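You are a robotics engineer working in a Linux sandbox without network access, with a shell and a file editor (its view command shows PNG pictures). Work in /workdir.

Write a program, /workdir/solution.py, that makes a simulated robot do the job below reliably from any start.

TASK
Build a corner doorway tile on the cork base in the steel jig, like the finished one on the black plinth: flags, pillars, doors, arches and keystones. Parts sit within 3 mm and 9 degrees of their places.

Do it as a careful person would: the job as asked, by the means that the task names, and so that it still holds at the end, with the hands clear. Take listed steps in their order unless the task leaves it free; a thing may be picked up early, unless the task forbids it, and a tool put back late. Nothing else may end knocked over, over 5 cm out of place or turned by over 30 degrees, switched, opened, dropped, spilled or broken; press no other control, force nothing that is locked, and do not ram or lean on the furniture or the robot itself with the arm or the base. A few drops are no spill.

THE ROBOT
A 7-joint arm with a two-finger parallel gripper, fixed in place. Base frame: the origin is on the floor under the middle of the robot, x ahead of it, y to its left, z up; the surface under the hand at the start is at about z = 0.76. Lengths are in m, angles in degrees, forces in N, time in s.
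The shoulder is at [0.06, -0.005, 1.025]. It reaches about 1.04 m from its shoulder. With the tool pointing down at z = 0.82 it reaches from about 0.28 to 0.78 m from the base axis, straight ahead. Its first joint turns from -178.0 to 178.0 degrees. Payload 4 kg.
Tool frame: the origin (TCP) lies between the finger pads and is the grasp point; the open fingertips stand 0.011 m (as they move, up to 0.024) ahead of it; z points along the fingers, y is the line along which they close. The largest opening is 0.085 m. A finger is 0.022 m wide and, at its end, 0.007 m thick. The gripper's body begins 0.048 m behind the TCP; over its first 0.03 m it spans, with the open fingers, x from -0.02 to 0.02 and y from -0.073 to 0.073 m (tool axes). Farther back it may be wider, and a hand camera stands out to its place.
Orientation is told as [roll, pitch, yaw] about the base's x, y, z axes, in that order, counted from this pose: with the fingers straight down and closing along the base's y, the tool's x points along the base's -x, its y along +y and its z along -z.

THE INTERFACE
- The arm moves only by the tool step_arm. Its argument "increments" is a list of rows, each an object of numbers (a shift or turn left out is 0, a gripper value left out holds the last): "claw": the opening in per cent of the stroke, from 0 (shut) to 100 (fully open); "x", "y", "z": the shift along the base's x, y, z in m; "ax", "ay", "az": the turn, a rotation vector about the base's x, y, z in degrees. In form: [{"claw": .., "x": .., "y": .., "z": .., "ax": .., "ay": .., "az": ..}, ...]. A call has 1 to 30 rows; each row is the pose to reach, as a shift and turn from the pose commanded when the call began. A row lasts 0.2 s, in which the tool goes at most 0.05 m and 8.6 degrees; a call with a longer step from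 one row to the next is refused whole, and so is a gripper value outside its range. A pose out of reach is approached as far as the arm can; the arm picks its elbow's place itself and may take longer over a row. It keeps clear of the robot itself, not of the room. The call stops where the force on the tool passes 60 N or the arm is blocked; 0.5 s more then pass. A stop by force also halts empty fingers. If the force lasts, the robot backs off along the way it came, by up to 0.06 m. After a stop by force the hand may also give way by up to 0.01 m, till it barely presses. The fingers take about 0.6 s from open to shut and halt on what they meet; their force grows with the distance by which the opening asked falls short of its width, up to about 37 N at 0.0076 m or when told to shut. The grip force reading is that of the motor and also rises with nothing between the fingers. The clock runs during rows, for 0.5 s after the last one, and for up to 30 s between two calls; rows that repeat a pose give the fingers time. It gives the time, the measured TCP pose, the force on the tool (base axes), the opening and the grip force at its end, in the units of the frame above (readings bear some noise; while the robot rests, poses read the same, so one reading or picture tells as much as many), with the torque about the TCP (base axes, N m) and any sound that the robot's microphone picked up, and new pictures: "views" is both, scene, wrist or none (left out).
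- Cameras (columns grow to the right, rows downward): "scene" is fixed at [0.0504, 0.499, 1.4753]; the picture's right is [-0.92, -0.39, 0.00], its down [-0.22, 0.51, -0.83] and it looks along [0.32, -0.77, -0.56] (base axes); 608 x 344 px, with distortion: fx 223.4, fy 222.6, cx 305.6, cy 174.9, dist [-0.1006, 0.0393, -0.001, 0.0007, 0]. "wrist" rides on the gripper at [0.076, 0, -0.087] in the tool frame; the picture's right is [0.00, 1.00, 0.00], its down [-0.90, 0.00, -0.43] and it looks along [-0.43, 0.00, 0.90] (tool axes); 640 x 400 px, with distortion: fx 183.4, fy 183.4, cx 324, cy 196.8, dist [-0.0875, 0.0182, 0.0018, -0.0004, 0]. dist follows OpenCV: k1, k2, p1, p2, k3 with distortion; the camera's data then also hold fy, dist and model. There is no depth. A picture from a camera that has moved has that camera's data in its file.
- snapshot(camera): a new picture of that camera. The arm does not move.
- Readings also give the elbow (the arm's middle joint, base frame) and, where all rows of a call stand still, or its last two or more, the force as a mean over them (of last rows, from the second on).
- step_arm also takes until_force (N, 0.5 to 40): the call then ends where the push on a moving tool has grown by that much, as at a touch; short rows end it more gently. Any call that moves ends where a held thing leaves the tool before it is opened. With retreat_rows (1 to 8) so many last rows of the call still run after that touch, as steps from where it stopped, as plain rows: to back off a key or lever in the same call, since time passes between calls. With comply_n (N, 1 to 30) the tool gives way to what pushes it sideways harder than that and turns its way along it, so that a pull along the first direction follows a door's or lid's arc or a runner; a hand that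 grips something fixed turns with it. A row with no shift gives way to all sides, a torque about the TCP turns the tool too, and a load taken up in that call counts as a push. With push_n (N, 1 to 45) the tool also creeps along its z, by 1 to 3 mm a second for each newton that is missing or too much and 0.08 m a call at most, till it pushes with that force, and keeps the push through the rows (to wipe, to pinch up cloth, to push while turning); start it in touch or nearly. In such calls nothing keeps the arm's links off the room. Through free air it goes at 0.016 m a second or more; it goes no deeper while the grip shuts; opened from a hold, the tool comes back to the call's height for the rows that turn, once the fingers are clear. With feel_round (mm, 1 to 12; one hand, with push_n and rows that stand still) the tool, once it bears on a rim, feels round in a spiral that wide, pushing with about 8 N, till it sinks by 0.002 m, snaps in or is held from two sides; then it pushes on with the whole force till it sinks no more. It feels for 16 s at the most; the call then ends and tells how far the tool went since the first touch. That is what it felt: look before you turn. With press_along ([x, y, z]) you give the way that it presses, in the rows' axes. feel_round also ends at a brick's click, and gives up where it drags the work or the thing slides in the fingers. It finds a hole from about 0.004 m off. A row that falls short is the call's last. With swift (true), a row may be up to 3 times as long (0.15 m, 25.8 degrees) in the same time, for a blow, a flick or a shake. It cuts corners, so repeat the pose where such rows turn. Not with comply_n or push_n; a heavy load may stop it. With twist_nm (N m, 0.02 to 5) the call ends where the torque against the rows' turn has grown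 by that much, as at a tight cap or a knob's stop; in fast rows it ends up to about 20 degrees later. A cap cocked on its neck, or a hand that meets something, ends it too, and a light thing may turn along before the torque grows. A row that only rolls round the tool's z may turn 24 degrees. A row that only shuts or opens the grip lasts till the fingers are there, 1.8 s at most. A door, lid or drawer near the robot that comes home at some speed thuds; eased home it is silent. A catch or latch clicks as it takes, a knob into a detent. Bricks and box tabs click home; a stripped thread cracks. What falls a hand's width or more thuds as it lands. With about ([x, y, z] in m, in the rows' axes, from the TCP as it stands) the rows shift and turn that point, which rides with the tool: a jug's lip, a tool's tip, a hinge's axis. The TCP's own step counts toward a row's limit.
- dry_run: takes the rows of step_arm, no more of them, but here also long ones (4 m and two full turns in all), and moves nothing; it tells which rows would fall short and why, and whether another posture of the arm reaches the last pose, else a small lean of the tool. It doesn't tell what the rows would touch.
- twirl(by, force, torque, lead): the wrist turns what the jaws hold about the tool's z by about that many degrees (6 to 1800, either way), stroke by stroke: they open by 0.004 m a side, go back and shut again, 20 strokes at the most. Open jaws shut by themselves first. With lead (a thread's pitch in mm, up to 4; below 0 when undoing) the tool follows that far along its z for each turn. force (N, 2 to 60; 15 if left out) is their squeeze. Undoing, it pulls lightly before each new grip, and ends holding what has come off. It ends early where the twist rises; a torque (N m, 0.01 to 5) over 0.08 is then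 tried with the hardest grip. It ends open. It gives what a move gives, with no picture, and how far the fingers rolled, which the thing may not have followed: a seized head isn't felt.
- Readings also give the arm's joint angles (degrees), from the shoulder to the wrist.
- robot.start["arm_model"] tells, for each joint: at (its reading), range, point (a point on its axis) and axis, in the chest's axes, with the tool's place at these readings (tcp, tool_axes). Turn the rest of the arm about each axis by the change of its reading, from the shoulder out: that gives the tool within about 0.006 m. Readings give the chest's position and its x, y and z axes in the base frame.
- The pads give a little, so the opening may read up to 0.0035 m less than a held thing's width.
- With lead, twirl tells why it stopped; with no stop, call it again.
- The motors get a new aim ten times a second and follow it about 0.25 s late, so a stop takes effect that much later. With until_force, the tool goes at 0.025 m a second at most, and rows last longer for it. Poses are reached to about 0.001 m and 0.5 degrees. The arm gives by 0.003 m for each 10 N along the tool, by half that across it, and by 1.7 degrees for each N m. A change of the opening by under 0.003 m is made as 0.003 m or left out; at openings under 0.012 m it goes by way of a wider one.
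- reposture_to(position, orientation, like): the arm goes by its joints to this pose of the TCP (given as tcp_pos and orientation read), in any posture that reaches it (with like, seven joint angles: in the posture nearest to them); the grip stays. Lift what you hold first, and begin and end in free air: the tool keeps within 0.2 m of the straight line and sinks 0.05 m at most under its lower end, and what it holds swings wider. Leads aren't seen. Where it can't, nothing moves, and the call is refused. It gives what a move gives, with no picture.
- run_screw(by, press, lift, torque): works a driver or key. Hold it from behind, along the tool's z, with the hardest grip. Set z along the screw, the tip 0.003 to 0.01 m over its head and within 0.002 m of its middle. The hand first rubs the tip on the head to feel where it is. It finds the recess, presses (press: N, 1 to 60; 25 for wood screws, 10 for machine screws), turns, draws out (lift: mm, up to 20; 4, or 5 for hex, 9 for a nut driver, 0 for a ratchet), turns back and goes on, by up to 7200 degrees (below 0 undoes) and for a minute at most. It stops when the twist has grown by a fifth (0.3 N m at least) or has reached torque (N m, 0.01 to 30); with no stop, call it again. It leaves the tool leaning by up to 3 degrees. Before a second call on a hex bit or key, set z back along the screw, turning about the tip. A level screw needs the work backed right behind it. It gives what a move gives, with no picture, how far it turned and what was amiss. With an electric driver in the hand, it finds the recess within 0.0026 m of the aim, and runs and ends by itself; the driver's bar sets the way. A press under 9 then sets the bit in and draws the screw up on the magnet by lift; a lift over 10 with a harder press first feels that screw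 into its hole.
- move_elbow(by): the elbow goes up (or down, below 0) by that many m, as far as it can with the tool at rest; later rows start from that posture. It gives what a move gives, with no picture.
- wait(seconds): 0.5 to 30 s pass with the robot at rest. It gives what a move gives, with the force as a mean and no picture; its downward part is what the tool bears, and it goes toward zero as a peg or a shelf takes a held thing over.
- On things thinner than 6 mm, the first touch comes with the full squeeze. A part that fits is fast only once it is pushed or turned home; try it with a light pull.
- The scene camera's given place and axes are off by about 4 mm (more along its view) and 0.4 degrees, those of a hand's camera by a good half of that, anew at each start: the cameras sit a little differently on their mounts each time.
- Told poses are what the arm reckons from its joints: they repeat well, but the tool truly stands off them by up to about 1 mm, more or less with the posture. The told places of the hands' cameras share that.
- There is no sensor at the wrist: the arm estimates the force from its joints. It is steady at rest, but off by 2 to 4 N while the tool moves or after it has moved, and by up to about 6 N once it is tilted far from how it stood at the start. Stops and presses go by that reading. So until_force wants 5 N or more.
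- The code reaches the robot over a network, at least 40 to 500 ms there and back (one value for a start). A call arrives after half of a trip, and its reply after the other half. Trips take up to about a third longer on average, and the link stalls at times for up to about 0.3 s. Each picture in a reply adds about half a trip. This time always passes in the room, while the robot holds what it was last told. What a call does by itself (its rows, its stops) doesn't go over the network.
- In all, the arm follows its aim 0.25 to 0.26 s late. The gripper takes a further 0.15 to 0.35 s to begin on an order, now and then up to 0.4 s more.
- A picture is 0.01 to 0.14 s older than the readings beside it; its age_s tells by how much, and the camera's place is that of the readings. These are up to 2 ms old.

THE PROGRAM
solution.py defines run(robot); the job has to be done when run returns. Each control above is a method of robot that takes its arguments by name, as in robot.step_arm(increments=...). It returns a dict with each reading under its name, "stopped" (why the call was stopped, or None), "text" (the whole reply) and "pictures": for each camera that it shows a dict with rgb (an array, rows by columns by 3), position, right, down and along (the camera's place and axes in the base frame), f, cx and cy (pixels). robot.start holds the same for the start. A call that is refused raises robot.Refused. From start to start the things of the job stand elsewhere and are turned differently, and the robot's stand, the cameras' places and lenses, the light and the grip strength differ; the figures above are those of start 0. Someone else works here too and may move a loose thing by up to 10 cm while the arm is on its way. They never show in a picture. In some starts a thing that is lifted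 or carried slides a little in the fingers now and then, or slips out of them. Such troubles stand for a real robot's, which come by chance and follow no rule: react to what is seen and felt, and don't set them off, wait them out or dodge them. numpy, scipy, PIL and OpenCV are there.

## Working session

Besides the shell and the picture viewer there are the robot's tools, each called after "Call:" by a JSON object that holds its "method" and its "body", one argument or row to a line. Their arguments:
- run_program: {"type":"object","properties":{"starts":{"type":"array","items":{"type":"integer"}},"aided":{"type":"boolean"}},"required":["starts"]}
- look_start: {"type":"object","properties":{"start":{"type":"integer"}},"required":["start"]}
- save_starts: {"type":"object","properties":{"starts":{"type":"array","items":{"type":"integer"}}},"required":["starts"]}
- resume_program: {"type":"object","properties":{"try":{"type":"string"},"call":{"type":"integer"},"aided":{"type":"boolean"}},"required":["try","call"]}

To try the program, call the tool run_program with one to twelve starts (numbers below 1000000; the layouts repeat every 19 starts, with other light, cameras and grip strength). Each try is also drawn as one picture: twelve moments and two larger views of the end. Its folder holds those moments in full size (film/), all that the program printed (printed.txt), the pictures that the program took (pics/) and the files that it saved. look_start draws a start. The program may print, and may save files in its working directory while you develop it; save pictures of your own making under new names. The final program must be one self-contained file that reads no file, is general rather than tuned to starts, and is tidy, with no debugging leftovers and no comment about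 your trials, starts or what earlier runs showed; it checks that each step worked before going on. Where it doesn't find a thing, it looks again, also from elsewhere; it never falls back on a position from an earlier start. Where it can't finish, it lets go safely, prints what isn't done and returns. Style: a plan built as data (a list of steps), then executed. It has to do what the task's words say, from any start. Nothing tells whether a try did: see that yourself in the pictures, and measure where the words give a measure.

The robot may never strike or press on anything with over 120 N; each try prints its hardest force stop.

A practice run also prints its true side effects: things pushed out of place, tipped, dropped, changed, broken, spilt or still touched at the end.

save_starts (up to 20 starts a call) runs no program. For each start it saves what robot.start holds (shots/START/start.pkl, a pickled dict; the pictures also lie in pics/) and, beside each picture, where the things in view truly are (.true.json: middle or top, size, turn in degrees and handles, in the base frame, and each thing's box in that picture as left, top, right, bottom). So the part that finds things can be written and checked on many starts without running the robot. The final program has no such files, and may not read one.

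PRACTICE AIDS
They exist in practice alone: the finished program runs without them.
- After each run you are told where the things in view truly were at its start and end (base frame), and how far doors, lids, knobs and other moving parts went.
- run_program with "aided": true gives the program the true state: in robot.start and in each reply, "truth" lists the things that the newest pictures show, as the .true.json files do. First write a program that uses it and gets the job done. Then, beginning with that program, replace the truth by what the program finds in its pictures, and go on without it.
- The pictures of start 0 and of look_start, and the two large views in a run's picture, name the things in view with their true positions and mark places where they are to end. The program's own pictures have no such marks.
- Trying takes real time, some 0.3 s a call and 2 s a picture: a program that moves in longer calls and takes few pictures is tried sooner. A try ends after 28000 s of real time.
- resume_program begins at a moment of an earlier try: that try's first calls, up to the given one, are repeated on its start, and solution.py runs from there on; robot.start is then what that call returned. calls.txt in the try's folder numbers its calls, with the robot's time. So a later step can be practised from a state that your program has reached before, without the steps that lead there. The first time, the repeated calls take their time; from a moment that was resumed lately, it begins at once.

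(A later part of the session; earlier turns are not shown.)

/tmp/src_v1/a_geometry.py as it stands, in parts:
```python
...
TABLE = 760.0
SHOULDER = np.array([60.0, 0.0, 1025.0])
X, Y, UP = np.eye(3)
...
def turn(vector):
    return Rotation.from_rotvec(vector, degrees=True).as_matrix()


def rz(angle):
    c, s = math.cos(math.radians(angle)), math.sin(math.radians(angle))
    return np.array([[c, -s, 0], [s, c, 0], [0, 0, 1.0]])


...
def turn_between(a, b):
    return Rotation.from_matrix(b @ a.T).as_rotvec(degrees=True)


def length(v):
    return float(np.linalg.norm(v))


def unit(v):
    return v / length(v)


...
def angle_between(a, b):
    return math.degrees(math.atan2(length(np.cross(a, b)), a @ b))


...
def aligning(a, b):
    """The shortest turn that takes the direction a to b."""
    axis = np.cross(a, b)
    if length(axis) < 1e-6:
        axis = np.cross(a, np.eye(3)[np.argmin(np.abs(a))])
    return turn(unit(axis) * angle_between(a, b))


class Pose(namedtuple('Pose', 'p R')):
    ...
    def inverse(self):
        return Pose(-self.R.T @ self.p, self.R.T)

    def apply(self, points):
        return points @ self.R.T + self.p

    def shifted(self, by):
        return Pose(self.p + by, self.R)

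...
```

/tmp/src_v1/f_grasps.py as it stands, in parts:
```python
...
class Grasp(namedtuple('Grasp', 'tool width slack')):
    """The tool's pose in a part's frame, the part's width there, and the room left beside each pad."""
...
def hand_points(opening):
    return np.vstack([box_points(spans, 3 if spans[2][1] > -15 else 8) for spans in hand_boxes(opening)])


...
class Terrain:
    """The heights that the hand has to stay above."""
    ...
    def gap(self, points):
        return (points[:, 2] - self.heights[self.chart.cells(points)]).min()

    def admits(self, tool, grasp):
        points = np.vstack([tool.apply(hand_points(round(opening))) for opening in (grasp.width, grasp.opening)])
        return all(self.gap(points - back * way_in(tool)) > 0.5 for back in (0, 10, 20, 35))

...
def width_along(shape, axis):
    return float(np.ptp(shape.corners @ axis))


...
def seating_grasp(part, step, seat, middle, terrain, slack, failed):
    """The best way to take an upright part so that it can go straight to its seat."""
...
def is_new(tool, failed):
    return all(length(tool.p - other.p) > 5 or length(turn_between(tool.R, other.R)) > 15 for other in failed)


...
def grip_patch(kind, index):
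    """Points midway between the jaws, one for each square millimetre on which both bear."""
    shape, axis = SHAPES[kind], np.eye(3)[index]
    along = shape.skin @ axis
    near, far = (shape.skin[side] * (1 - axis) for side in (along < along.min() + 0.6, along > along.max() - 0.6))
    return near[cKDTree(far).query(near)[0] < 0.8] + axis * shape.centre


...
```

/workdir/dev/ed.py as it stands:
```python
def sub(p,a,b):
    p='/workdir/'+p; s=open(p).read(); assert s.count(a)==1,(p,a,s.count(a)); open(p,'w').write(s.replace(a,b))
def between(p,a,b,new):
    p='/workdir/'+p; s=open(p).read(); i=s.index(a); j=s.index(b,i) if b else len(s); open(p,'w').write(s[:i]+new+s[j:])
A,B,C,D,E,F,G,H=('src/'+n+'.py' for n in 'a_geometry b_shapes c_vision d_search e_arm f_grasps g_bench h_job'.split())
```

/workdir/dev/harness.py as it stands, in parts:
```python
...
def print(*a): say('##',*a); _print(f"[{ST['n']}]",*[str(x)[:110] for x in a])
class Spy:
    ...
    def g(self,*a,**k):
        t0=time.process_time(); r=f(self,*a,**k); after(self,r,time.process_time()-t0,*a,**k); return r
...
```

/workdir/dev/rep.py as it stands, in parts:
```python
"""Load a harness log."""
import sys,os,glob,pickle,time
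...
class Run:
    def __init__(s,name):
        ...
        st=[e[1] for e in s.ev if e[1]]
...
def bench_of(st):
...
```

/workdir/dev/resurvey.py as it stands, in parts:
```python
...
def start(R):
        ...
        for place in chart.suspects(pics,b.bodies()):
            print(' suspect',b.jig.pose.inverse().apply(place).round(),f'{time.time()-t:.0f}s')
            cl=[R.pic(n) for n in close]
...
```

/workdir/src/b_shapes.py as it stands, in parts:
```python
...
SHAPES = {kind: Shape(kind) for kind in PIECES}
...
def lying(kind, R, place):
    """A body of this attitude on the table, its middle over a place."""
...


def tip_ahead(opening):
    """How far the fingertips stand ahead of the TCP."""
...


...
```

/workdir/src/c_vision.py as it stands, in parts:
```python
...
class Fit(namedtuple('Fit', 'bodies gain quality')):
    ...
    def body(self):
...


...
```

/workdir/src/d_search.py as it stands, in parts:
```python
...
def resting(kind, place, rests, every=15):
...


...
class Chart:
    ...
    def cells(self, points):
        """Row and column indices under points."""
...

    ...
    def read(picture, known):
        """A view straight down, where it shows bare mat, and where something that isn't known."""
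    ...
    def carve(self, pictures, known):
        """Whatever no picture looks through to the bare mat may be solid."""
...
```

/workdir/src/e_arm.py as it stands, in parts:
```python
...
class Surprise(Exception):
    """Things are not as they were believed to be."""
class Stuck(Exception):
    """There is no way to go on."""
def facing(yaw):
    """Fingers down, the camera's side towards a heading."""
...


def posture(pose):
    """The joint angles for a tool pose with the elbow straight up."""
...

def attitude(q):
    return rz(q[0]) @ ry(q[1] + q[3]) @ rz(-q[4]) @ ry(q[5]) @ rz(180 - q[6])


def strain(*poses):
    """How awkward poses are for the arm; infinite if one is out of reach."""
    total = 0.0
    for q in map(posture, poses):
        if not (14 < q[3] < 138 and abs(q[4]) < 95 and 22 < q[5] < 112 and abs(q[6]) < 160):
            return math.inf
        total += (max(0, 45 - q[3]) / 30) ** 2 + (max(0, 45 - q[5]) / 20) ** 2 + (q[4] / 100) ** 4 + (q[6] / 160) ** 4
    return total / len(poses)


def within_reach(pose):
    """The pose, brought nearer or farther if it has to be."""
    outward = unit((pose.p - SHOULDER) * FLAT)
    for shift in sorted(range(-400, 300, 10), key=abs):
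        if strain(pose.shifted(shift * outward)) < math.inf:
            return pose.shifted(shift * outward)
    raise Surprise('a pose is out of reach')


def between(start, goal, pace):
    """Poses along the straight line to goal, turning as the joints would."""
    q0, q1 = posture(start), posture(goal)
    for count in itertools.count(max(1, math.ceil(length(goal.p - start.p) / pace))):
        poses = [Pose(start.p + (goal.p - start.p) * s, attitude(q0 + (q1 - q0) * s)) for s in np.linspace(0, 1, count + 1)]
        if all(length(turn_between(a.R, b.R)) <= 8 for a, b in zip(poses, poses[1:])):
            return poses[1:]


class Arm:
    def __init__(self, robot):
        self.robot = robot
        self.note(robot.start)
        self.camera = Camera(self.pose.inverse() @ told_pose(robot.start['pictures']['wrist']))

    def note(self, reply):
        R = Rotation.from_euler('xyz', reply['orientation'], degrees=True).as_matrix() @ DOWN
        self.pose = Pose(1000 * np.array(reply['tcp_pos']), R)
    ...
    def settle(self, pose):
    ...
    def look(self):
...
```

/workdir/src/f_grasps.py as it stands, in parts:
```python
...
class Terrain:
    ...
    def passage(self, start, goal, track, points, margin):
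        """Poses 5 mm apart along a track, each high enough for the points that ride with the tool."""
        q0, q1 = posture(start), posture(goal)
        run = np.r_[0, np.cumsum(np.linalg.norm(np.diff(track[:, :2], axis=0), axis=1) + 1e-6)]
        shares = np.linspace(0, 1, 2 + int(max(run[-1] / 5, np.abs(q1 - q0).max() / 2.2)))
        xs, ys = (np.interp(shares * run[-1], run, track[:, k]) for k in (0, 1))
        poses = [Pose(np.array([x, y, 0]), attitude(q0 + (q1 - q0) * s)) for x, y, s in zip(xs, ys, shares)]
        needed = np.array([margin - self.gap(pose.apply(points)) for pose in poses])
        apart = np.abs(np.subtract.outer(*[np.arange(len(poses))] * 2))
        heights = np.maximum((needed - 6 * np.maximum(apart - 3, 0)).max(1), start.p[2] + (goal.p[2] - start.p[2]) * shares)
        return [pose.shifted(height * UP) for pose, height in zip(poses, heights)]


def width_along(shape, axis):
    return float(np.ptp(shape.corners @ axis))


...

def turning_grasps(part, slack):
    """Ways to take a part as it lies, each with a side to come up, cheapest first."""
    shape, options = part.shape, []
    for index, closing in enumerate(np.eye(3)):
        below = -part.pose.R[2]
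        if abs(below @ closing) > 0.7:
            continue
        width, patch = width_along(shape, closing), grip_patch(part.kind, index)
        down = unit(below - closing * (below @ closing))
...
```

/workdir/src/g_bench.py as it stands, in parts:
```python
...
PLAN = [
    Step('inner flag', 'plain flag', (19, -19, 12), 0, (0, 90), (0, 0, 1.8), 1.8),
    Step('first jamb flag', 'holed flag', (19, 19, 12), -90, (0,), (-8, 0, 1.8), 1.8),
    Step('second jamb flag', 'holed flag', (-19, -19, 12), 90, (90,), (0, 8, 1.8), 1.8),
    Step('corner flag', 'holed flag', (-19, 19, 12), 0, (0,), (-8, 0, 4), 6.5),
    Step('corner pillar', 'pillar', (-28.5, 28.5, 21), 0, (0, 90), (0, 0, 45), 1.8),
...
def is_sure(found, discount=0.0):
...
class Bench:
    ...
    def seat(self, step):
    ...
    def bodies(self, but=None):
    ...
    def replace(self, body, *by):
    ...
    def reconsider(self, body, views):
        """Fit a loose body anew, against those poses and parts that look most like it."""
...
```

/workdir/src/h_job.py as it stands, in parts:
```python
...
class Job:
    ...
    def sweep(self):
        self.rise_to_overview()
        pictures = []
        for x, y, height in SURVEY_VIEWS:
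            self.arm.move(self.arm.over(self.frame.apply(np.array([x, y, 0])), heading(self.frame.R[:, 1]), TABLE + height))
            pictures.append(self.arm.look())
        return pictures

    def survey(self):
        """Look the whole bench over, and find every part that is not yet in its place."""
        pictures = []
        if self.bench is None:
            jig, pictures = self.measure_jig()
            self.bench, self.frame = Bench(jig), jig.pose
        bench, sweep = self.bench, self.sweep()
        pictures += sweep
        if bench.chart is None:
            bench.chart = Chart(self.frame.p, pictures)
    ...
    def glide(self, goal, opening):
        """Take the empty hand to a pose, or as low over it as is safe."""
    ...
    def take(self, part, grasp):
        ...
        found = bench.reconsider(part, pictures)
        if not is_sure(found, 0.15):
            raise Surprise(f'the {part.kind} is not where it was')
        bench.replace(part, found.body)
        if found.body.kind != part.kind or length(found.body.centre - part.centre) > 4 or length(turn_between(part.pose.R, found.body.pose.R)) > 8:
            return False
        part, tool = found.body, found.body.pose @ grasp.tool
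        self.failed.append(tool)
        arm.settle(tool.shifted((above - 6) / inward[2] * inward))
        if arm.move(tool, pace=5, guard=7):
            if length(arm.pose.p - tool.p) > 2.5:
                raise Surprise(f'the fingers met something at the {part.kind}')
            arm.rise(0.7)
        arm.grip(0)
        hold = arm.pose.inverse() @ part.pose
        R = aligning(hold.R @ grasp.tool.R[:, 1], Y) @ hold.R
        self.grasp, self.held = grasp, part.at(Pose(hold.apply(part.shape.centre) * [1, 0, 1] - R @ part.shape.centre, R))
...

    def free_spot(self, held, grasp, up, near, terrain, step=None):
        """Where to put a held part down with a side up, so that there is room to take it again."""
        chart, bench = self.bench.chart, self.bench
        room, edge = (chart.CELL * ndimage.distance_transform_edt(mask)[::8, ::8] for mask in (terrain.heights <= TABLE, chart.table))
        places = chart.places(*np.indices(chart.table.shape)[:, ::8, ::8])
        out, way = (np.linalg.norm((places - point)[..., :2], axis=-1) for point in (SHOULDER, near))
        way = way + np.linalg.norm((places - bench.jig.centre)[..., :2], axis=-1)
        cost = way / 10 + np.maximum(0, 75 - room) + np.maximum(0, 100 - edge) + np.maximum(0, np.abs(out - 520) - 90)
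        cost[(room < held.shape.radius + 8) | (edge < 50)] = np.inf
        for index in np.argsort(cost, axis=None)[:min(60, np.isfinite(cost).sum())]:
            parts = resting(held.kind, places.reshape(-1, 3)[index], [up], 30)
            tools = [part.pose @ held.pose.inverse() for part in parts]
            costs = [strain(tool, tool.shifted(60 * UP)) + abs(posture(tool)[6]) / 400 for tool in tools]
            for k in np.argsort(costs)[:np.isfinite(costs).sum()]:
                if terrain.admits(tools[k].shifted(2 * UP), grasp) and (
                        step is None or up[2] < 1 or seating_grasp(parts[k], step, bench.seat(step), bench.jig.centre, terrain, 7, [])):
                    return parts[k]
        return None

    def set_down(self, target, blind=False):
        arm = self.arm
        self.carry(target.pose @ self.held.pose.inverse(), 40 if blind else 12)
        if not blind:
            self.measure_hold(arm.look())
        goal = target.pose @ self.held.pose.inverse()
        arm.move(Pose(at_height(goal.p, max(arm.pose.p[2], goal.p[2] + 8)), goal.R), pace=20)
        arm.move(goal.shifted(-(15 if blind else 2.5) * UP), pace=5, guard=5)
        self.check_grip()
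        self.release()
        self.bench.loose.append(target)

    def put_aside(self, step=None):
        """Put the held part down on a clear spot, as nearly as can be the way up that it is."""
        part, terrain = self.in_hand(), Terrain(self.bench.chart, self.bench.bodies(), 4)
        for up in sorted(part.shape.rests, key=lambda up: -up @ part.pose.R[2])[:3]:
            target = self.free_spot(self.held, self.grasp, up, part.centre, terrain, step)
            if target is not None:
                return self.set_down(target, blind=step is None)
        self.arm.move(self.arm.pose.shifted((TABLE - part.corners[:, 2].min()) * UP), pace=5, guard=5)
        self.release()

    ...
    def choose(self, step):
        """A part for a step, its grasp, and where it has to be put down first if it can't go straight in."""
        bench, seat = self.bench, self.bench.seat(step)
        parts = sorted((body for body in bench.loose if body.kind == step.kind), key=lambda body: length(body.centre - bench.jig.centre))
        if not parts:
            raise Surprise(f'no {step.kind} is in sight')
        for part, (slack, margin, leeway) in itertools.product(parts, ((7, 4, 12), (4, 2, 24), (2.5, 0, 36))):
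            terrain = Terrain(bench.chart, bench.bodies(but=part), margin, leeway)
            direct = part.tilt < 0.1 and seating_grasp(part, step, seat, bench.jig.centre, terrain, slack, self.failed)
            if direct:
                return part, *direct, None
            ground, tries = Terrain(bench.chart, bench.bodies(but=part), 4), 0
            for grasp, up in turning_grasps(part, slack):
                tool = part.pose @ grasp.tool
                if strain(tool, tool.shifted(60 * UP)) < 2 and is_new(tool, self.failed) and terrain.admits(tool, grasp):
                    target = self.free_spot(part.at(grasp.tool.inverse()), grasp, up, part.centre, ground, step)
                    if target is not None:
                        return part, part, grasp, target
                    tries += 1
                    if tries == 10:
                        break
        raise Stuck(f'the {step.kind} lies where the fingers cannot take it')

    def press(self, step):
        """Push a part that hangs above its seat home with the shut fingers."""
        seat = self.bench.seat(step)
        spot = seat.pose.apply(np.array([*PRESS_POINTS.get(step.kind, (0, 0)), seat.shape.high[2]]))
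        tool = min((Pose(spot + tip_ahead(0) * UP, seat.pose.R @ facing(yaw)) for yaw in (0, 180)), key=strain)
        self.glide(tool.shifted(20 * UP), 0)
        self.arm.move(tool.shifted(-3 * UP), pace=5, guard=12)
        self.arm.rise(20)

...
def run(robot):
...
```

```bash
cd /workdir; cat > /tmp/e1.py <<'EOF'
exec(open('/workdir/dev/ed.py').read())
between(E,'def attitude(q):','def strain(','''def blend(start, goal, share, place):
    """A pose at a place, turned part of the way from start to goal without passing the last joint's stop."""
    lean = turn_between(np.eye(3), aligning(start.R[:, 2], goal.R[:, 2]))
    pose = Pose(place, turn(share * lean) @ start.R)
    roll = (1 - share) * posture(start)[6] + share * posture(goal)[6]
    return Pose(place, pose.R @ rz(posture(pose)[6] - roll))


''')
between(E,'    for shift in sorted(range(-400','class Arm:','''    nearby = (pose.shifted(shift * outward) for shift in sorted(range(-400, 300, 10), key=abs))
    return next((other for other in nearby if strain(other) < math.inf), pose)


def between(start, goal, pace):
    """Poses along the straight line to goal."""
    for count in itertools.count(max(1, math.ceil(length(goal.p - start.p) / pace))):
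        poses = [blend(start, goal, s, start.p + (goal.p - start.p) * s) for s in np.linspace(0, 1, count + 1)]
        if all(length(turn_between(a.R, b.R)) <= 8 for a, b in zip(poses, poses[1:])) or count > 80:
            return poses[1:]


''')
between(F,'        q0, q1 = posture(start), posture(goal)','        apart = ','''        run = np.r_[0, np.cumsum(np.linalg.norm(np.diff(track[:, :2], axis=0), axis=1) + 1e-6)]
        swing = max(abs(posture(start)[6] - posture(goal)[6]), length(turn_between(start.R, goal.R)))
        shares = np.linspace(0, 1, 2 + int(max(run[-1] / 5, swing / 2.2)))
        xs, ys = (np.interp(shares * run[-1], run, track[:, k]) for k in (0, 1))
        zs = start.p[2] + (goal.p[2] - start.p[2]) * shares
        poses = [blend(start, goal, share, place) for share, place in zip(shares, np.c_[xs, ys, zs])]
        needed = zs + [margin - self.gap(pose.apply(points)) for pose in poses]
''')
between(F,'        heights = np.maximum((needed','def width_along','''        lifts = np.maximum((needed - 6 * np.maximum(apart - 3, 0)).max(1) - zs, 0)
        return [pose.shifted(lift * UP) for pose, lift in zip(poses, lifts)]


''')
between(F,'def turning_grasps(',None,'''@functools.lru_cache(maxsize=32)
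def turning_grasps(kind, top, slack):
    """Ways to take a part that lies with a direction on top: like grasps with a side to come up, cheapest first."""
    shape, below, options = SHAPES[kind], -np.array(top), []
    for index, closing in enumerate(np.eye(3)):
        if abs(below @ closing) > 0.7:
            continue
        width, patch = width_along(shape, closing), grip_patch(kind, index)
        down = unit(below - closing * (below @ closing))
        across = np.cross(closing, down)
        for lean, sign in itertools.product(np.radians(range(-60, 61, 10)), (1, -1)):
            z = down * math.cos(lean) + across * math.sin(lean)
            R = np.column_stack([np.cross(sign * closing, z), sign * closing, z])
            floor = ((shape.corners - shape.centre) @ down).max() - 11 * abs(math.sin(lean))
            tips = np.array([shape.centre + aside * across + (floor - above) * down
                             for aside in range(-36, 37, 3) for above in (1.2, 2.5, 4, 6, 8, 11, 15, 20, 26, 33, 41, 50)])
            x, depth = (np.subtract.outer(tips @ axis, patch @ axis) for axis in (R[:, 0], z))
            bears = (np.abs(x) < 11) & (depth > 0.5) & (depth < 30)
            area = bears.sum(1) + 1e-3
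            lever = np.linalg.norm(bears @ patch / area[:, None] - shape.balance, axis=1)
            fine = (area > 8) & (tips @ z - (shape.corners @ z).min() < 48)
            places = tips - tip_ahead(width) * z
            for up in shape.rests:
                slants = np.array([angle_between(z, below), angle_between(z, -up)])
                room = places @ up + (hand_points(round(width)) @ (R.T @ up)).min() - (shape.corners @ up).min()
                cost = 5 * quarters(up) + 6 / np.sqrt(area) + lever / 40 + ((slants / 75) ** 2).sum() + 0.3 / np.maximum(room, 0.1)
                usable = [k for k in np.argsort(cost) if fine[k] and room[k] > 1]
                if usable and slants.max() < 73:
                    options.append((cost[usable[0]], [Grasp(Pose(places[k], R), width, slack) for k in usable[:40]], up))
    return [option[1:] for option in sorted(options, key=lambda option: option[0])]


def quarters(up):
    """How many quarter turns a part with this side up is from upright."""
    return round(angle_between(up, UP) / 90)


def ways_to_take(part, terrain, slack, failed):
    """The turning grasps that the arm can make where a part lies, each with its side to come up."""
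    for grasps, up in turning_grasps(part.kind, tuple(part.pose.R[2].round(4)), slack):
        tools = [part.pose @ grasp.tool for grasp in grasps]
        if strain(tools[0], tools[0].shifted(60 * UP)) < 2:
            fitting = (grasp for grasp, tool in zip(grasps, tools) if is_new(tool, failed) and terrain.admits(tool, grasp))
            yield from ((grasp, up) for grasp in itertools.islice(fitting, 1))
''')
between(H,'        pictures = []\n        for pose in (overhead','        arm.settle(tool.shifted((above','''        pictures = []
        self.failed.append(tool)
        for pose in map(within_reach, (overhead.shifted(aside), overhead.shifted(-aside), ready)):
            if strain(pose) < math.inf:
                self.glide(pose, grasp.opening)
                pictures.append(arm.look())
        found = bench.reconsider(part, pictures)
        if not is_sure(found, 0.15):
            raise Surprise(f'the {part.kind} is not where it was')
        bench.replace(part, found.body)
        if found.body.kind != part.kind or length(found.body.centre - part.centre) > 4 or length(turn_between(part.pose.R, found.body.pose.R)) > 8:
            self.failed.pop()
            return False
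        part, tool = found.body, found.body.pose @ grasp.tool
''')
between(H,'    def free_spot(','    def set_down(','''    def leads_on(self, part, step, terrain):
        """Whether a part that lay so could go to its seat, or be turned a quarter nearer to upright."""
        if part.tilt < 0.1:
            return bool(seating_grasp(part, step, self.bench.seat(step), self.bench.jig.centre, terrain, 7, []))
        _, up = next(ways_to_take(part, terrain, 7, []), (None, -UP))
        return quarters(up) < quarters(part.pose.R[2])

    def free_spot(self, part, start, grasp, up, terrain, step):
        """Where to put a part down with a side up, from the tool's pose that holds it, so that it can be taken again."""
        chart, bench, hold = self.bench.chart, self.bench, part.pose.inverse() @ start
        room, edge = (chart.CELL * ndimage.distance_transform_edt(mask)[::12, ::12] for mask in (terrain.heights <= TABLE, chart.table))
        places = chart.places(*np.indices(chart.table.shape)[:, ::12, ::12])
        out, way = (np.linalg.norm((places - point)[..., :2], axis=-1) for point in (SHOULDER, part.centre))
        way = way + np.linalg.norm((places - bench.jig.centre)[..., :2], axis=-1)
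        cost = way / 10 + np.maximum(0, 75 - room) + np.maximum(0, 100 - edge) + np.maximum(0, np.abs(out - 520) - 90)
        cost[(room < part.shape.radius + 8) | (edge < 50)] = np.inf
        for index in np.argsort(cost, axis=None)[:min(40, np.isfinite(cost).sum())]:
            targets = resting(part.kind, places.reshape(-1, 3)[index], [up], 20)
            tools = [target.pose @ hold for target in targets]
            costs = [strain(tool, tool.shifted(60 * UP)) + abs(posture(tool)[6] - posture(start)[6]) / 400 for tool in tools]
            for k in np.argsort(costs)[:np.isfinite(costs).sum()]:
                if terrain.admits(tools[k].shifted(2 * UP), grasp) and (step is None or (
                        strain(*between(start.shifted(30 * UP), tools[k].shifted(30 * UP), 40)) < math.inf
                        and self.leads_on(targets[k], step, terrain))):
                    return targets[k]
        return None

''')
sub(H,'self.free_spot(self.held, self.grasp, up, part.centre, terrain, step)','self.free_spot(part, self.arm.pose, self.grasp, up, terrain, step)')
between(H,'            ground, tries = ','    def press(','''            ground = Terrain(bench.chart, bench.bodies(but=part), 4)
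            for grasp, up in ways_to_take(part, terrain, slack, self.failed):
                target = self.free_spot(part, part.pose @ grasp.tool, grasp, up, ground, step)
                if target is not None:
                    return part, part, grasp, target
        if not self.failed:
            raise Stuck(f'the {step.kind} lies where the fingers cannot take it')
        self.failed.clear()
        return self.choose(step)

''')
EOF
python3 /tmp/e1.py; export OMP_NUM_THREADS=1 OPENBLAS_NUM_THREADS=1
cat > /tmp/t1.py <<'EOF'
exec(open('/workdir/dev/rep.py').read())
a=Pose(np.array([500,100,850.]),facing(30)); b=Pose(np.array([400,-200,850.]),turn([20,10,0])@facing(-120))
print(posture(a),posture(b))
for s in (0,.25,.5,.75,1):
    p=blend(a,b,s,a.p+(b.p-a.p)*s); print(posture(p),length(turn_between(p.R,b.R)))
EOF
python3 /tmp/t1.py
```

```text
[ 12.8   32.6    0.   101.82  -0.    45.58  17.2 ] [-37.87  39.4    0.    93.49 -10.22  67.79 -76.54]
[ 12.8   32.6    0.   101.82  -0.    45.58  17.2 ] 150.58232793714066
[ -0.26  30.52   0.   106.37  -6.96  45.85  -6.24] 109.40932276944311
[-13.97  31.08   0.   106.43 -11.04  50.34 -29.67] 69.51652964219959
[-26.84  34.16   0.   102.04 -11.71  57.94 -53.1 ] 33.06079037085166
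[-37.87  39.4    0.    93.49 -10.22  67.79 -76.54] 9.68144597323861e-15
```

```bash
cd /workdir; export OMP_NUM_THREADS=1 OPENBLAS_NUM_THREADS=1; ls runs; cat > dev/plantest.py <<'EOF'
"""plantest.py RUN: chains of regrasps from random lying poses."""
LIB=1
exec(open('/workdir/dev/resurvey.py').read())
R=Run(sys.argv[1]); S,first,pics,b=start(R); b0=bench_of(S[0]); b0.chart=b.chart; b0.chart.carve(pics,b0.bodies())
job=Job.__new__(Job); job.bench=b0; job.failed=[]; rng=np.random.default_rng(int(sys.argv[2])); base=list(b0.loose)
for step in [PLAN[k] for k in (0,3,4,5,7,9,11)]:
  for up in SHAPES[step.kind].rests:
    b0.loose=[x for x in base if x.kind!=step.kind]; b0.built=PLAN[:PLAN.index(step)]
    T=Terrain(b0.chart,b0.bodies(),0)
    while True:
        part=lying(step.kind,rz(rng.uniform(0,360))@aligning(up,UP),b0.jig.centre+rng.normal(0,130,3))
        if T.gap(part.pose.apply(part.shape.skin))>-.1 and b0.chart.table[b0.chart.cells(part.centre)]: break
    line=f"{step.kind} up {up.round(1)} at {b0.jig.pose.inverse().apply(part.centre).round()[:2]} r {length((part.centre-SHOULDER)[:2]):.0f}:"; t=time.time()
    b0.loose.append(part)
    for n in range(6):
        try: known,p,g,target=job.choose(step)
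        except Stuck: line+=' STUCK'; break
        if target is None: line+=f' seat({g.slack})'; break
        a,c=p.pose@g.tool,target.pose@g.tool
        line+=f" [{angle_between(a.R[:,2],-UP):.0f}/{angle_between(c.R[:,2],-UP):.0f} w{g.width:.0f} s{g.slack} -> {target.pose.R[2].round(1)}]"
        b0.replace(known,target)
    print(line,f'{time.time()-t:.0f}s',flush=True)
EOF
(python3 dev/plantest.py 014_start200 1 > /tmp/p1.txt 2>&1 &  python3 dev/plantest.py 014_start107 2 > /tmp/p2.txt 2>&1; wait); cat /tmp/p1.txt /tmp/p2.txt
```

```text
002_start2
003_start12
004_start12
005_start12
006_start12
007_start0
008_start0
009_start1
009_start10
009_start3
009_start4
009_start6
009_start8
010_start0
011_start100
011_start101
011_start102
011_start103
011_start104
011_start105
012_start101
012_start106
012_start107
012_start112
012_start114
012_start115
013_start200
013_start202
014_start100
014_start107
014_start200
014_start202
Still running in the background as job /tmp/bash_jobs.1000/b36aba5058e6 (pid 3770).
```

```bash
cat /tmp/p1.txt /tmp/p2.txt
```

```text
plain flag up [0. 0. 1.] at [89. 10.] r 540: [10/10 w36 s7 -> [0. 0. 1.]] seat(7) 0s
plain flag up [ 1. -0. -0.] at [  66. -114.] r 422: [0/0 w7 s7 -> [1. 0. 0.]] [40/50 w36 s7 -> [0. 0. 1.]] seat(7) 3s
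plain flag up [-0.  1. -0.] at [ -33. -159.] r 414: [0/0 w7 s7 -> [0. 1. 0.]] [40/50 w36 s7 -> [0. 0. 1.]] seat(7) 0s
plain flag up [-0. -0. -1.] at [-98. -33.] r 556: [20/70 w36 s7 -> [0. 1. 0.]] [20/70 w36 s7 -> [0. 0. 1.]] seat(7) 0s
plain flag up [-0. -1. -0.] at [-89.  83.] r 657: [0/0 w7 s7 -> [ 0. -1.  0.]] [20/70 w36 s7 -> [0. 0. 1.]] seat(7) 0s
plain flag up [-1. -0. -0.] at [  34. -137.] r 408: [20/70 w36 s7 -> [0. 0. 1.]] seat(7) 0s
holed flag up [0. 0. 1.] at [-112.   16.] r 606: seat(7) 0s
holed flag up [ 1. -0. -0.] at [-111.   -5.] r 587: [0/0 w7 s7 -> [1. 0. 0.]] [20/70 w36 s7 -> [0. 0. 1.]] seat(7) 0s
holed flag up [-0.  1. -0.] at [-61. 134.] r 696: [40/50 w36 s7 -> [0. 0. 1.]] seat(7) 0s
holed flag up [-0. -0. -1.] at [124.  -0.] r 526: [50/40 w36 s7 -> [-1.  0.  0.]] [40/50 w36 s7 -> [0. 0. 1.]] seat(7) 1s
holed flag up [-0. -1. -0.] at [-189.    6.] r 637: [0/0 w7 s7 -> [ 0. -1.  0.]] [20/70 w36 s7 -> [0. 0. 1.]] seat(7) 1s
holed flag up [-1. -0. -0.] at [ 151. -108.] r 418: [0/0 w7 s7 -> [-1.  0.  0.]] [40/50 w36 s7 -> [0. 0. 1.]] seat(7) 1s
pillar up [0. 0. 1.] at [117.  51.] r 578: seat(7) 0s
pillar up [ 1. -0. -0.] at [153. -82.] r 443: [40/50 w18 s7 -> [0. 0. 1.]] seat(7) 0s
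pillar up [-0.  1. -0.] at [352.  -4.] r 555: [0/0 w75 s7 -> [0. 1. 0.]] [30/60 w18 s7 -> [0. 0. 1.]] seat(7) 1s
pillar up [-0. -0. -1.] at [-263.  138.] r 787: [30/30 w18 s7 -> [ 0.  0. -1.]] [40/50 w18 s7 -> [1. 0. 0.]] [30/60 w18 s7 -> [0. 0. 1.]] seat(7) 1s
pillar up [-0. -1. -0.] at [-98.  42.] r 623: [20/70 w18 s7 -> [0. 0. 1.]] seat(7) 0s
pillar up [-1. -0. -0.] at [-81. 229.] r 792: STUCK 1s
jamb up [0. 0. 1.] at [119.  82.] r 609: seat(7) 0s
jamb up [ 1. -0. -0.] at [-102.  -18.] r 571: [0/0 w18 s7 -> [1. 0. 0.]] [20/70 w18 s7 -> [0. 0. 1.]] seat(7) 1s
jamb up [-0.  1. -0.] at [-124.   39.] r 632: [50/40 w18 s7 -> [0. 0. 1.]] seat(7) 0s
jamb up [-0. -1. -0.] at [105.  48.] r 576: [0/0 w18 s7 -> [ 0. -1.  0.]] [30/60 w18 s7 -> [0. 0. 1.]] seat(7) 1s
jamb up [-1. -0. -0.] at [-122. -148.] r 471: [0/0 w56 s7 -> [-1.  0.  0.]] [20/70 w18 s7 -> [0. 0. 1.]] seat(7) 1s
door up [0. 0. 1.] at [174. -82.] r 443: seat(7) 0s
door up [ 1. -0. -0.] at [-77. 171.] r 736: [10/10 w59 s7 -> [1. 0. 0.]] [20/70 w6 s7 -> [0. 0. 1.]] seat(7) 1s
door up [-0.  1. -0.] at [-115.    0.] r 594: [20/70 w44 s7 -> [0. 0. 1.]] seat(7) 0s
door up [-0. -1. -0.] at [138. -74.] r 452: [30/60 w44 s7 -> [0. 0. 1.]] seat(7) 0s
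door up [-1. -0. -0.] at [-174.  176.] r 777: [20/20 w6 s7 -> [-1.  0.  0.]] [20/70 w6 s7 -> [0. 0. 1.]] seat(7) 1s
arch up [0. 0. 1.] at [-133.   87.] r 679: seat(7) 0s
arch up [-0.  1. -0.] at [-197.   -0.] r 636: [0/0 w60 s7 -> [0. 1. 0.]] [30/60 w60 s7 -> [0. 0. 1.]] seat(7) 1s
arch up [-0. -0. -1.] at [ 98. -88.] r 441: [40/50 w18 s7 -> [-1.  0.  0.]] [40/50 w18 s7 -> [0. 0. 1.]] seat(7) 4s
arch up [-0. -1. -0.] at [72. 62.] r 594: [50/40 w60 s4 -> [0. 0. 1.]] seat(7) 1s
arch up [-1. -0. -0.] at [129. 297.] r 823: STUCK 2s
keystone up [0. 0. 1.] at [ -54. -192.] r 396: seat(7) 0s
plain flag up [0. 0. 1.] at [ 86. -10.] r 422: [20/20 w36 s7 -> [0. 0. 1.]] seat(7) 0s
plain flag up [ 1. -0. -0.] at [-75. 135.] r 588: [20/70 w36 s7 -> [0. 0. 1.]] seat(7) 1s
plain flag up [-0.  1. -0.] at [ -39. -141.] r 314: [10/10 w36 s7 -> [0. 1. 0.]] [50/40 w36 s7 -> [0. 0. 1.]] seat(7) 2s
plain flag up [-0. -0. -1.] at [-261. -117.] r 463: [0/0 w36 s7 -> [ 0.  0. -1.]] [0/0 w36 s7 -> [ 0.  0. -1.]] [0/0 w36 s7 -> [ 0.  0. -1.]] [0/0 w36 s7 -> [ 0.  0. -1.]] [0/0 w36 s7 -> [ 0.  0. -1.]] [0/0 w36 s7 -> [ 0.  0. -1.]] 8s
plain flag up [-0. -1. -0.] at [-86.  47.] r 507: [20/70 w36 s7 -> [0. 0. 1.]] seat(7) 1s
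plain flag up [-1. -0. -0.] at [-95. 236.] r 690: STUCK 2s
holed flag up [0. 0. 1.] at [-67. 111.] r 562: seat(7) 0s
holed flag up [ 1. -0. -0.] at [-199.    9.] r 521: [40/50 w36 s7 -> [0. 0. 1.]] seat(7) 1s
holed flag up [-0.  1. -0.] at [239.  42.] r 502: [0/0 w7 s7 -> [0. 1. 0.]] [20/70 w36 s7 -> [0. 0. 1.]] seat(7) 1s
holed flag up [-0. -0. -1.] at [-146. -132.] r 374: [40/50 w36 s7 -> [1. 0. 0.]] [40/50 w36 s7 -> [0. 0. 1.]] seat(7) 1s
holed flag up [-0. -1. -0.] at [ -19. -145.] r 303: [10/10 w7 s7 -> [ 0. -1.  0.]] [40/50 w36 s7 -> [0. 0. 1.]] seat(7) 1s
holed flag up [-1. -0. -0.] at [96. 71.] r 504: [0/0 w7 s7 -> [-1.  0.  0.]] [20/70 w36 s7 -> [0. 0. 1.]] seat(7) 1s
pillar up [0. 0. 1.] at [ 97. -57.] r 376: seat(7) 0s
pillar up [ 1. -0. -0.] at [-255.  197.] r 712: [50/50 w18 s7 -> [1. 0. 0.]] [50/40 w18 s7 -> [0. 0. 1.]] seat(7) 1s
pillar up [-0.  1. -0.] at [   7. -185.] r 257: [40/50 w18 s7 -> [0. 0. 1.]] seat(7) 0s
pillar up [-0. -0. -1.] at [112. -11.] r 423: [40/50 w18 s7 -> [-1.  0.  0.]] [50/40 w18 s7 -> [0. 0. 1.]] seat(7) 1s
pillar up [-0. -1. -0.] at [-129.    9.] r 487: [30/60 w18 s7 -> [0. 0. 1.]] seat(7) 1s
pillar up [-1. -0. -0.] at [ -15. -177.] r 271: [10/10 w75 s7 -> [-1.  0.  0.]] [50/40 w18 s7 -> [0. 0. 1.]] seat(7) 0s
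jamb up [0. 0. 1.] at [105. 127.] r 561: seat(7) 0s
jamb up [ 1. -0. -0.] at [ -32. -139.] r 313: [20/70 w18 s7 -> [0. 0. 1.]] seat(7) 0s
jamb up [-0.  1. -0.] at [-102.   33.] r 499: [0/0 w18 s7 -> [0. 1. 0.]] [30/60 w18 s7 -> [0. 0. 1.]] seat(7) 1s
jamb up [-0. -1. -0.] at [ 97. -11.] r 422: [0/0 w18 s7 -> [ 0. -1.  0.]] [40/50 w18 s7 -> [0. 0. 1.]] seat(7) 1s
jamb up [-1. -0. -0.] at [  92. -173.] r 260: [20/70 w18 s7 -> [0. 0. 1.]] seat(7) 0s
door up [0. 0. 1.] at [138. -50.] r 387: seat(7) 0s
door up [ 1. -0. -0.] at [ -70. -196.] r 278: [30/60 w6 s7 -> [0. 0. 1.]] seat(7) 1s
door up [-0.  1. -0.] at [ 246. -105.] r 368: [20/70 w44 s7 -> [0. 0. 1.]] seat(7) 1s
door up [-0. -1. -0.] at [-101.   10.] r 477: [0/0 w44 s7 -> [ 0. -1.  0.]] [20/70 w44 s7 -> [0. 0. 1.]] seat(7) 1s
door up [-1. -0. -0.] at [-75. 172.] r 624: [20/20 w6 s7 -> [-1.  0.  0.]] [40/50 w6 s7 -> [0. 0. 1.]] seat(7) 1s
arch up [0. 0. 1.] at [115.  77.] r 510: seat(7) 0s
arch up [-0.  1. -0.] at [-82. 151.] r 605: [0/0 w60 s7 -> [0. 1. 0.]] [0/0 w60 s7 -> [0. 1. 0.]] [30/60 w60 s7 -> [0. 0. 1.]] seat(7) 2s
arch up [-0. -0. -1.] at [ 209. -188.] r 278: [50/40 w18 s7 -> [-1.  0.  0.]] [50/40 w18 s7 -> [0. 0. 1.]] seat(7) 1s
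arch up [-0. -1. -0.] at [-218. -111.] r 436: [20/70 w60 s7 -> [0. 0. 1.]] seat(7) 1s
arch up [-1. -0. -0.] at [ -68. -132.] r 334: [0/0 w18 s7 -> [-1.  0.  0.]] [30/60 w18 s7 -> [0. 0. 1.]] seat(7) 0s
keystone up [0. 0. 1.] at [-186.  141.] r 631: seat(7) 0s
```

```bash
kill -- -$(cat /tmp/bash_jobs.1000/b36aba5058e6/pid); cd /workdir; export OMP_NUM_THREADS=1 OPENBLAS_NUM_THREADS=1; cat > /tmp/t1.py <<'EOF'
exec(open('/workdir/dev/rep.py').read())
for kind in ('keystone',):
  for top in SHAPES[kind].rests:
    t=time.time(); o=turning_grasps(kind,tuple(top.round(4)),7); print(kind,top.round(2).tolist(),len(o),f'{time.time()-t:.1f}')
    for gs,up in o[:6]:
        g=gs[0]; print('    ',up.round(2).tolist(),len(gs),f'w {g.width:.0f} slants {angle_between(g.tool.R[:,2],-top):.0f} {angle_between(g.tool.R[:,2],-up):.0f}',g.tool.p)
EOF
python3 /tmp/t1.py
```

```text
keystone [0.0, 0.0, 1.0] 84 0.1
     [0.0, 0.0, 1.0] 40 w 20 slants 0 0 [ 0.    0.   27.81]
     [0.0, 0.0, 1.0] 40 w 20 slants 0 0 [ 0.    0.   27.81]
     [0.0, 0.0, 1.0] 40 w 20 slants 10 10 [-1.14  0.   29.36]
     [0.0, 0.0, 1.0] 40 w 20 slants 10 10 [-1.14  0.   29.36]
     [0.0, 0.0, 1.0] 40 w 20 slants 10 10 [ 1.14  0.   29.36]
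     [0.0, 0.0, 1.0] 40 w 20 slants 10 10 [ 1.14  0.   29.36]
keystone [0.99, -0.0, 0.17] 77 0.1
     [0.0, 0.0, 1.0] 16 w 20 slants 50 30 [14.68  0.   28.94]
     [0.0, 0.0, 1.0] 16 w 20 slants 50 30 [14.68  0.   28.94]
     [0.0, 0.0, 1.0] 18 w 20 slants 30 50 [17.59  0.   26.05]
     [0.0, 0.0, 1.0] 19 w 20 slants 40 40 [16.23  0.   29.27]
     [0.0, 0.0, 1.0] 19 w 20 slants 40 40 [16.23  0.   29.27]
     [0.0, 0.0, 1.0] 24 w 20 slants 20 60 [17.74  0.   25.3 ]
keystone [-0.0, 1.0, -0.0] 70 0.1
     [0.0, 0.0, 1.0] 17 w 17 slants 50 40 [ 0.   14.82 29.3 ]
     [0.0, 0.0, 1.0] 17 w 17 slants 50 40 [ 0.   14.82 29.3 ]
     [0.0, 0.0, 1.0] 21 w 17 slants 60 30 [ 0.   12.5  28.69]
     [0.0, 0.0, 1.0] 21 w 17 slants 60 30 [ 0.   12.5  28.69]
     [0.0, 0.0, 1.0] 21 w 17 slants 40 50 [ 0.   16.42 26.34]
     [0.0, 0.0, 1.0] 28 w 17 slants 30 60 [ 0.   17.24 25.92]
keystone [-0.0, -0.0, -1.0] 40 0.1
     [0.99, -0.0, 0.17] 9 w 20 slants 30 70 [ 17.91   0.   -11.42]
     [-0.99, -0.0, 0.17] 9 w 20 slants 30 70 [-17.91   0.   -11.42]
     [0.99, -0.0, 0.17] 5 w 20 slants 40 60 [ 21.31   0.   -10.61]
     [-0.99, -0.0, 0.17] 5 w 20 slants 40 60 [-21.31   0.   -10.61]
     [0.99, -0.0, 0.17] 4 w 20 slants 50 50 [21.24  0.   -9.03]
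     [-0.99, -0.0, 0.17] 4 w 20 slants 50 50 [-21.24   0.    -9.03]
keystone [-0.0, -1.0, -0.0] 70 0.1
     [0.0, 0.0, 1.0] 17 w 17 slants 50 40 [  0.   -14.82  29.3 ]
     [0.0, 0.0, 1.0] 17 w 17 slants 50 40 [  0.   -14.82  29.3 ]
     [0.0, 0.0, 1.0] 21 w 17 slants 60 30 [  0.   -12.5   28.69]
     [0.0, 0.0, 1.0] 21 w 17 slants 60 30 [  0.   -12.5   28.69]
     [0.0, 0.0, 1.0] 21 w 17 slants 40 50 [  0.   -16.42  26.34]
     [0.0, 0.0, 1.0] 28 w 17 slants 30 60 [  0.   -17.24  25.92]
keystone [-0.99, -0.0, 0.17] 77 0.1
     [0.0, 0.0, 1.0] 16 w 20 slants 50 30 [-14.68   0.    28.94]
     [0.0, 0.0, 1.0] 16 w 20 slants 50 30 [-14.68   0.    28.94]
     [0.0, 0.0, 1.0] 18 w 20 slants 30 50 [-17.59   0.    26.05]
     [0.0, 0.0, 1.0] 19 w 20 slants 40 40 [-16.23   0.    29.27]
     [0.0, 0.0, 1.0] 19 w 20 slants 40 40 [-16.23   0.    29.27]
     [0.0, 0.0, 1.0] 24 w 20 slants 20 60 [-17.74   0.    25.3 ]
```

```bash
cd /workdir; export OMP_NUM_THREADS=1 OPENBLAS_NUM_THREADS=1; cat > /tmp/t1.py <<'EOF'
LIB=1
exec(open('/workdir/dev/resurvey.py').read())
R=Run('014_start107'); S,first,pics,b=start(R); b0=bench_of(S[0]); b0.chart=b.chart; b0.chart.carve(pics,b0.bodies())
job=Job.__new__(Job); job.bench=b0; job.failed=[]; base=list(b0.loose); step=PLAN[0]
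b0.loose=[x for x in base if x.kind!=step.kind]
part=lying(step.kind,rz(10)@aligning(-UP,UP),b0.jig.pose.apply(np.array([-261,-117,0]))); b0.loose.append(part)
fs=job.free_spot
def f(part,start,grasp,up,terrain,step):
    r=fs(part,start,grasp,up,terrain,step); print('  ',up,f'{angle_between(start.R[:,2],-UP):.0f}',posture(start),r and b0.jig.pose.inverse().apply(r.centre)); return r
job.free_spot=f
for n in range(3):
    known,p,g,target=job.choose(step); b0.replace(known,target); print('--')
    if target is None: break
EOF
python3 /tmp/t1.py
```

```text
   [-0. -1. -0.] 20 [-10.86  44.56   0.    97.11 -25.23  48.58 -50.61] None
   [-0. -0. -1.] 0 [  2.04  40.45   0.   102.47   0.    37.09 -82.04] [-118.71   84.97    3.7 ]
--
   [-0.  1. -0.] 20 [-13.3   47.2    0.    90.92  30.33  41.23  80.37] None
   [-1. -0. -0.] 20 [-20.24  62.84   0.    53.64   6.86  82.43  18.21] [390.31 -17.37  18.2 ]
--
   [0. 0. 1.] 40 [-57.63  52.62   0.    91.    48.01  57.65  43.29] [390.27 -51.31   3.7 ]
--
```

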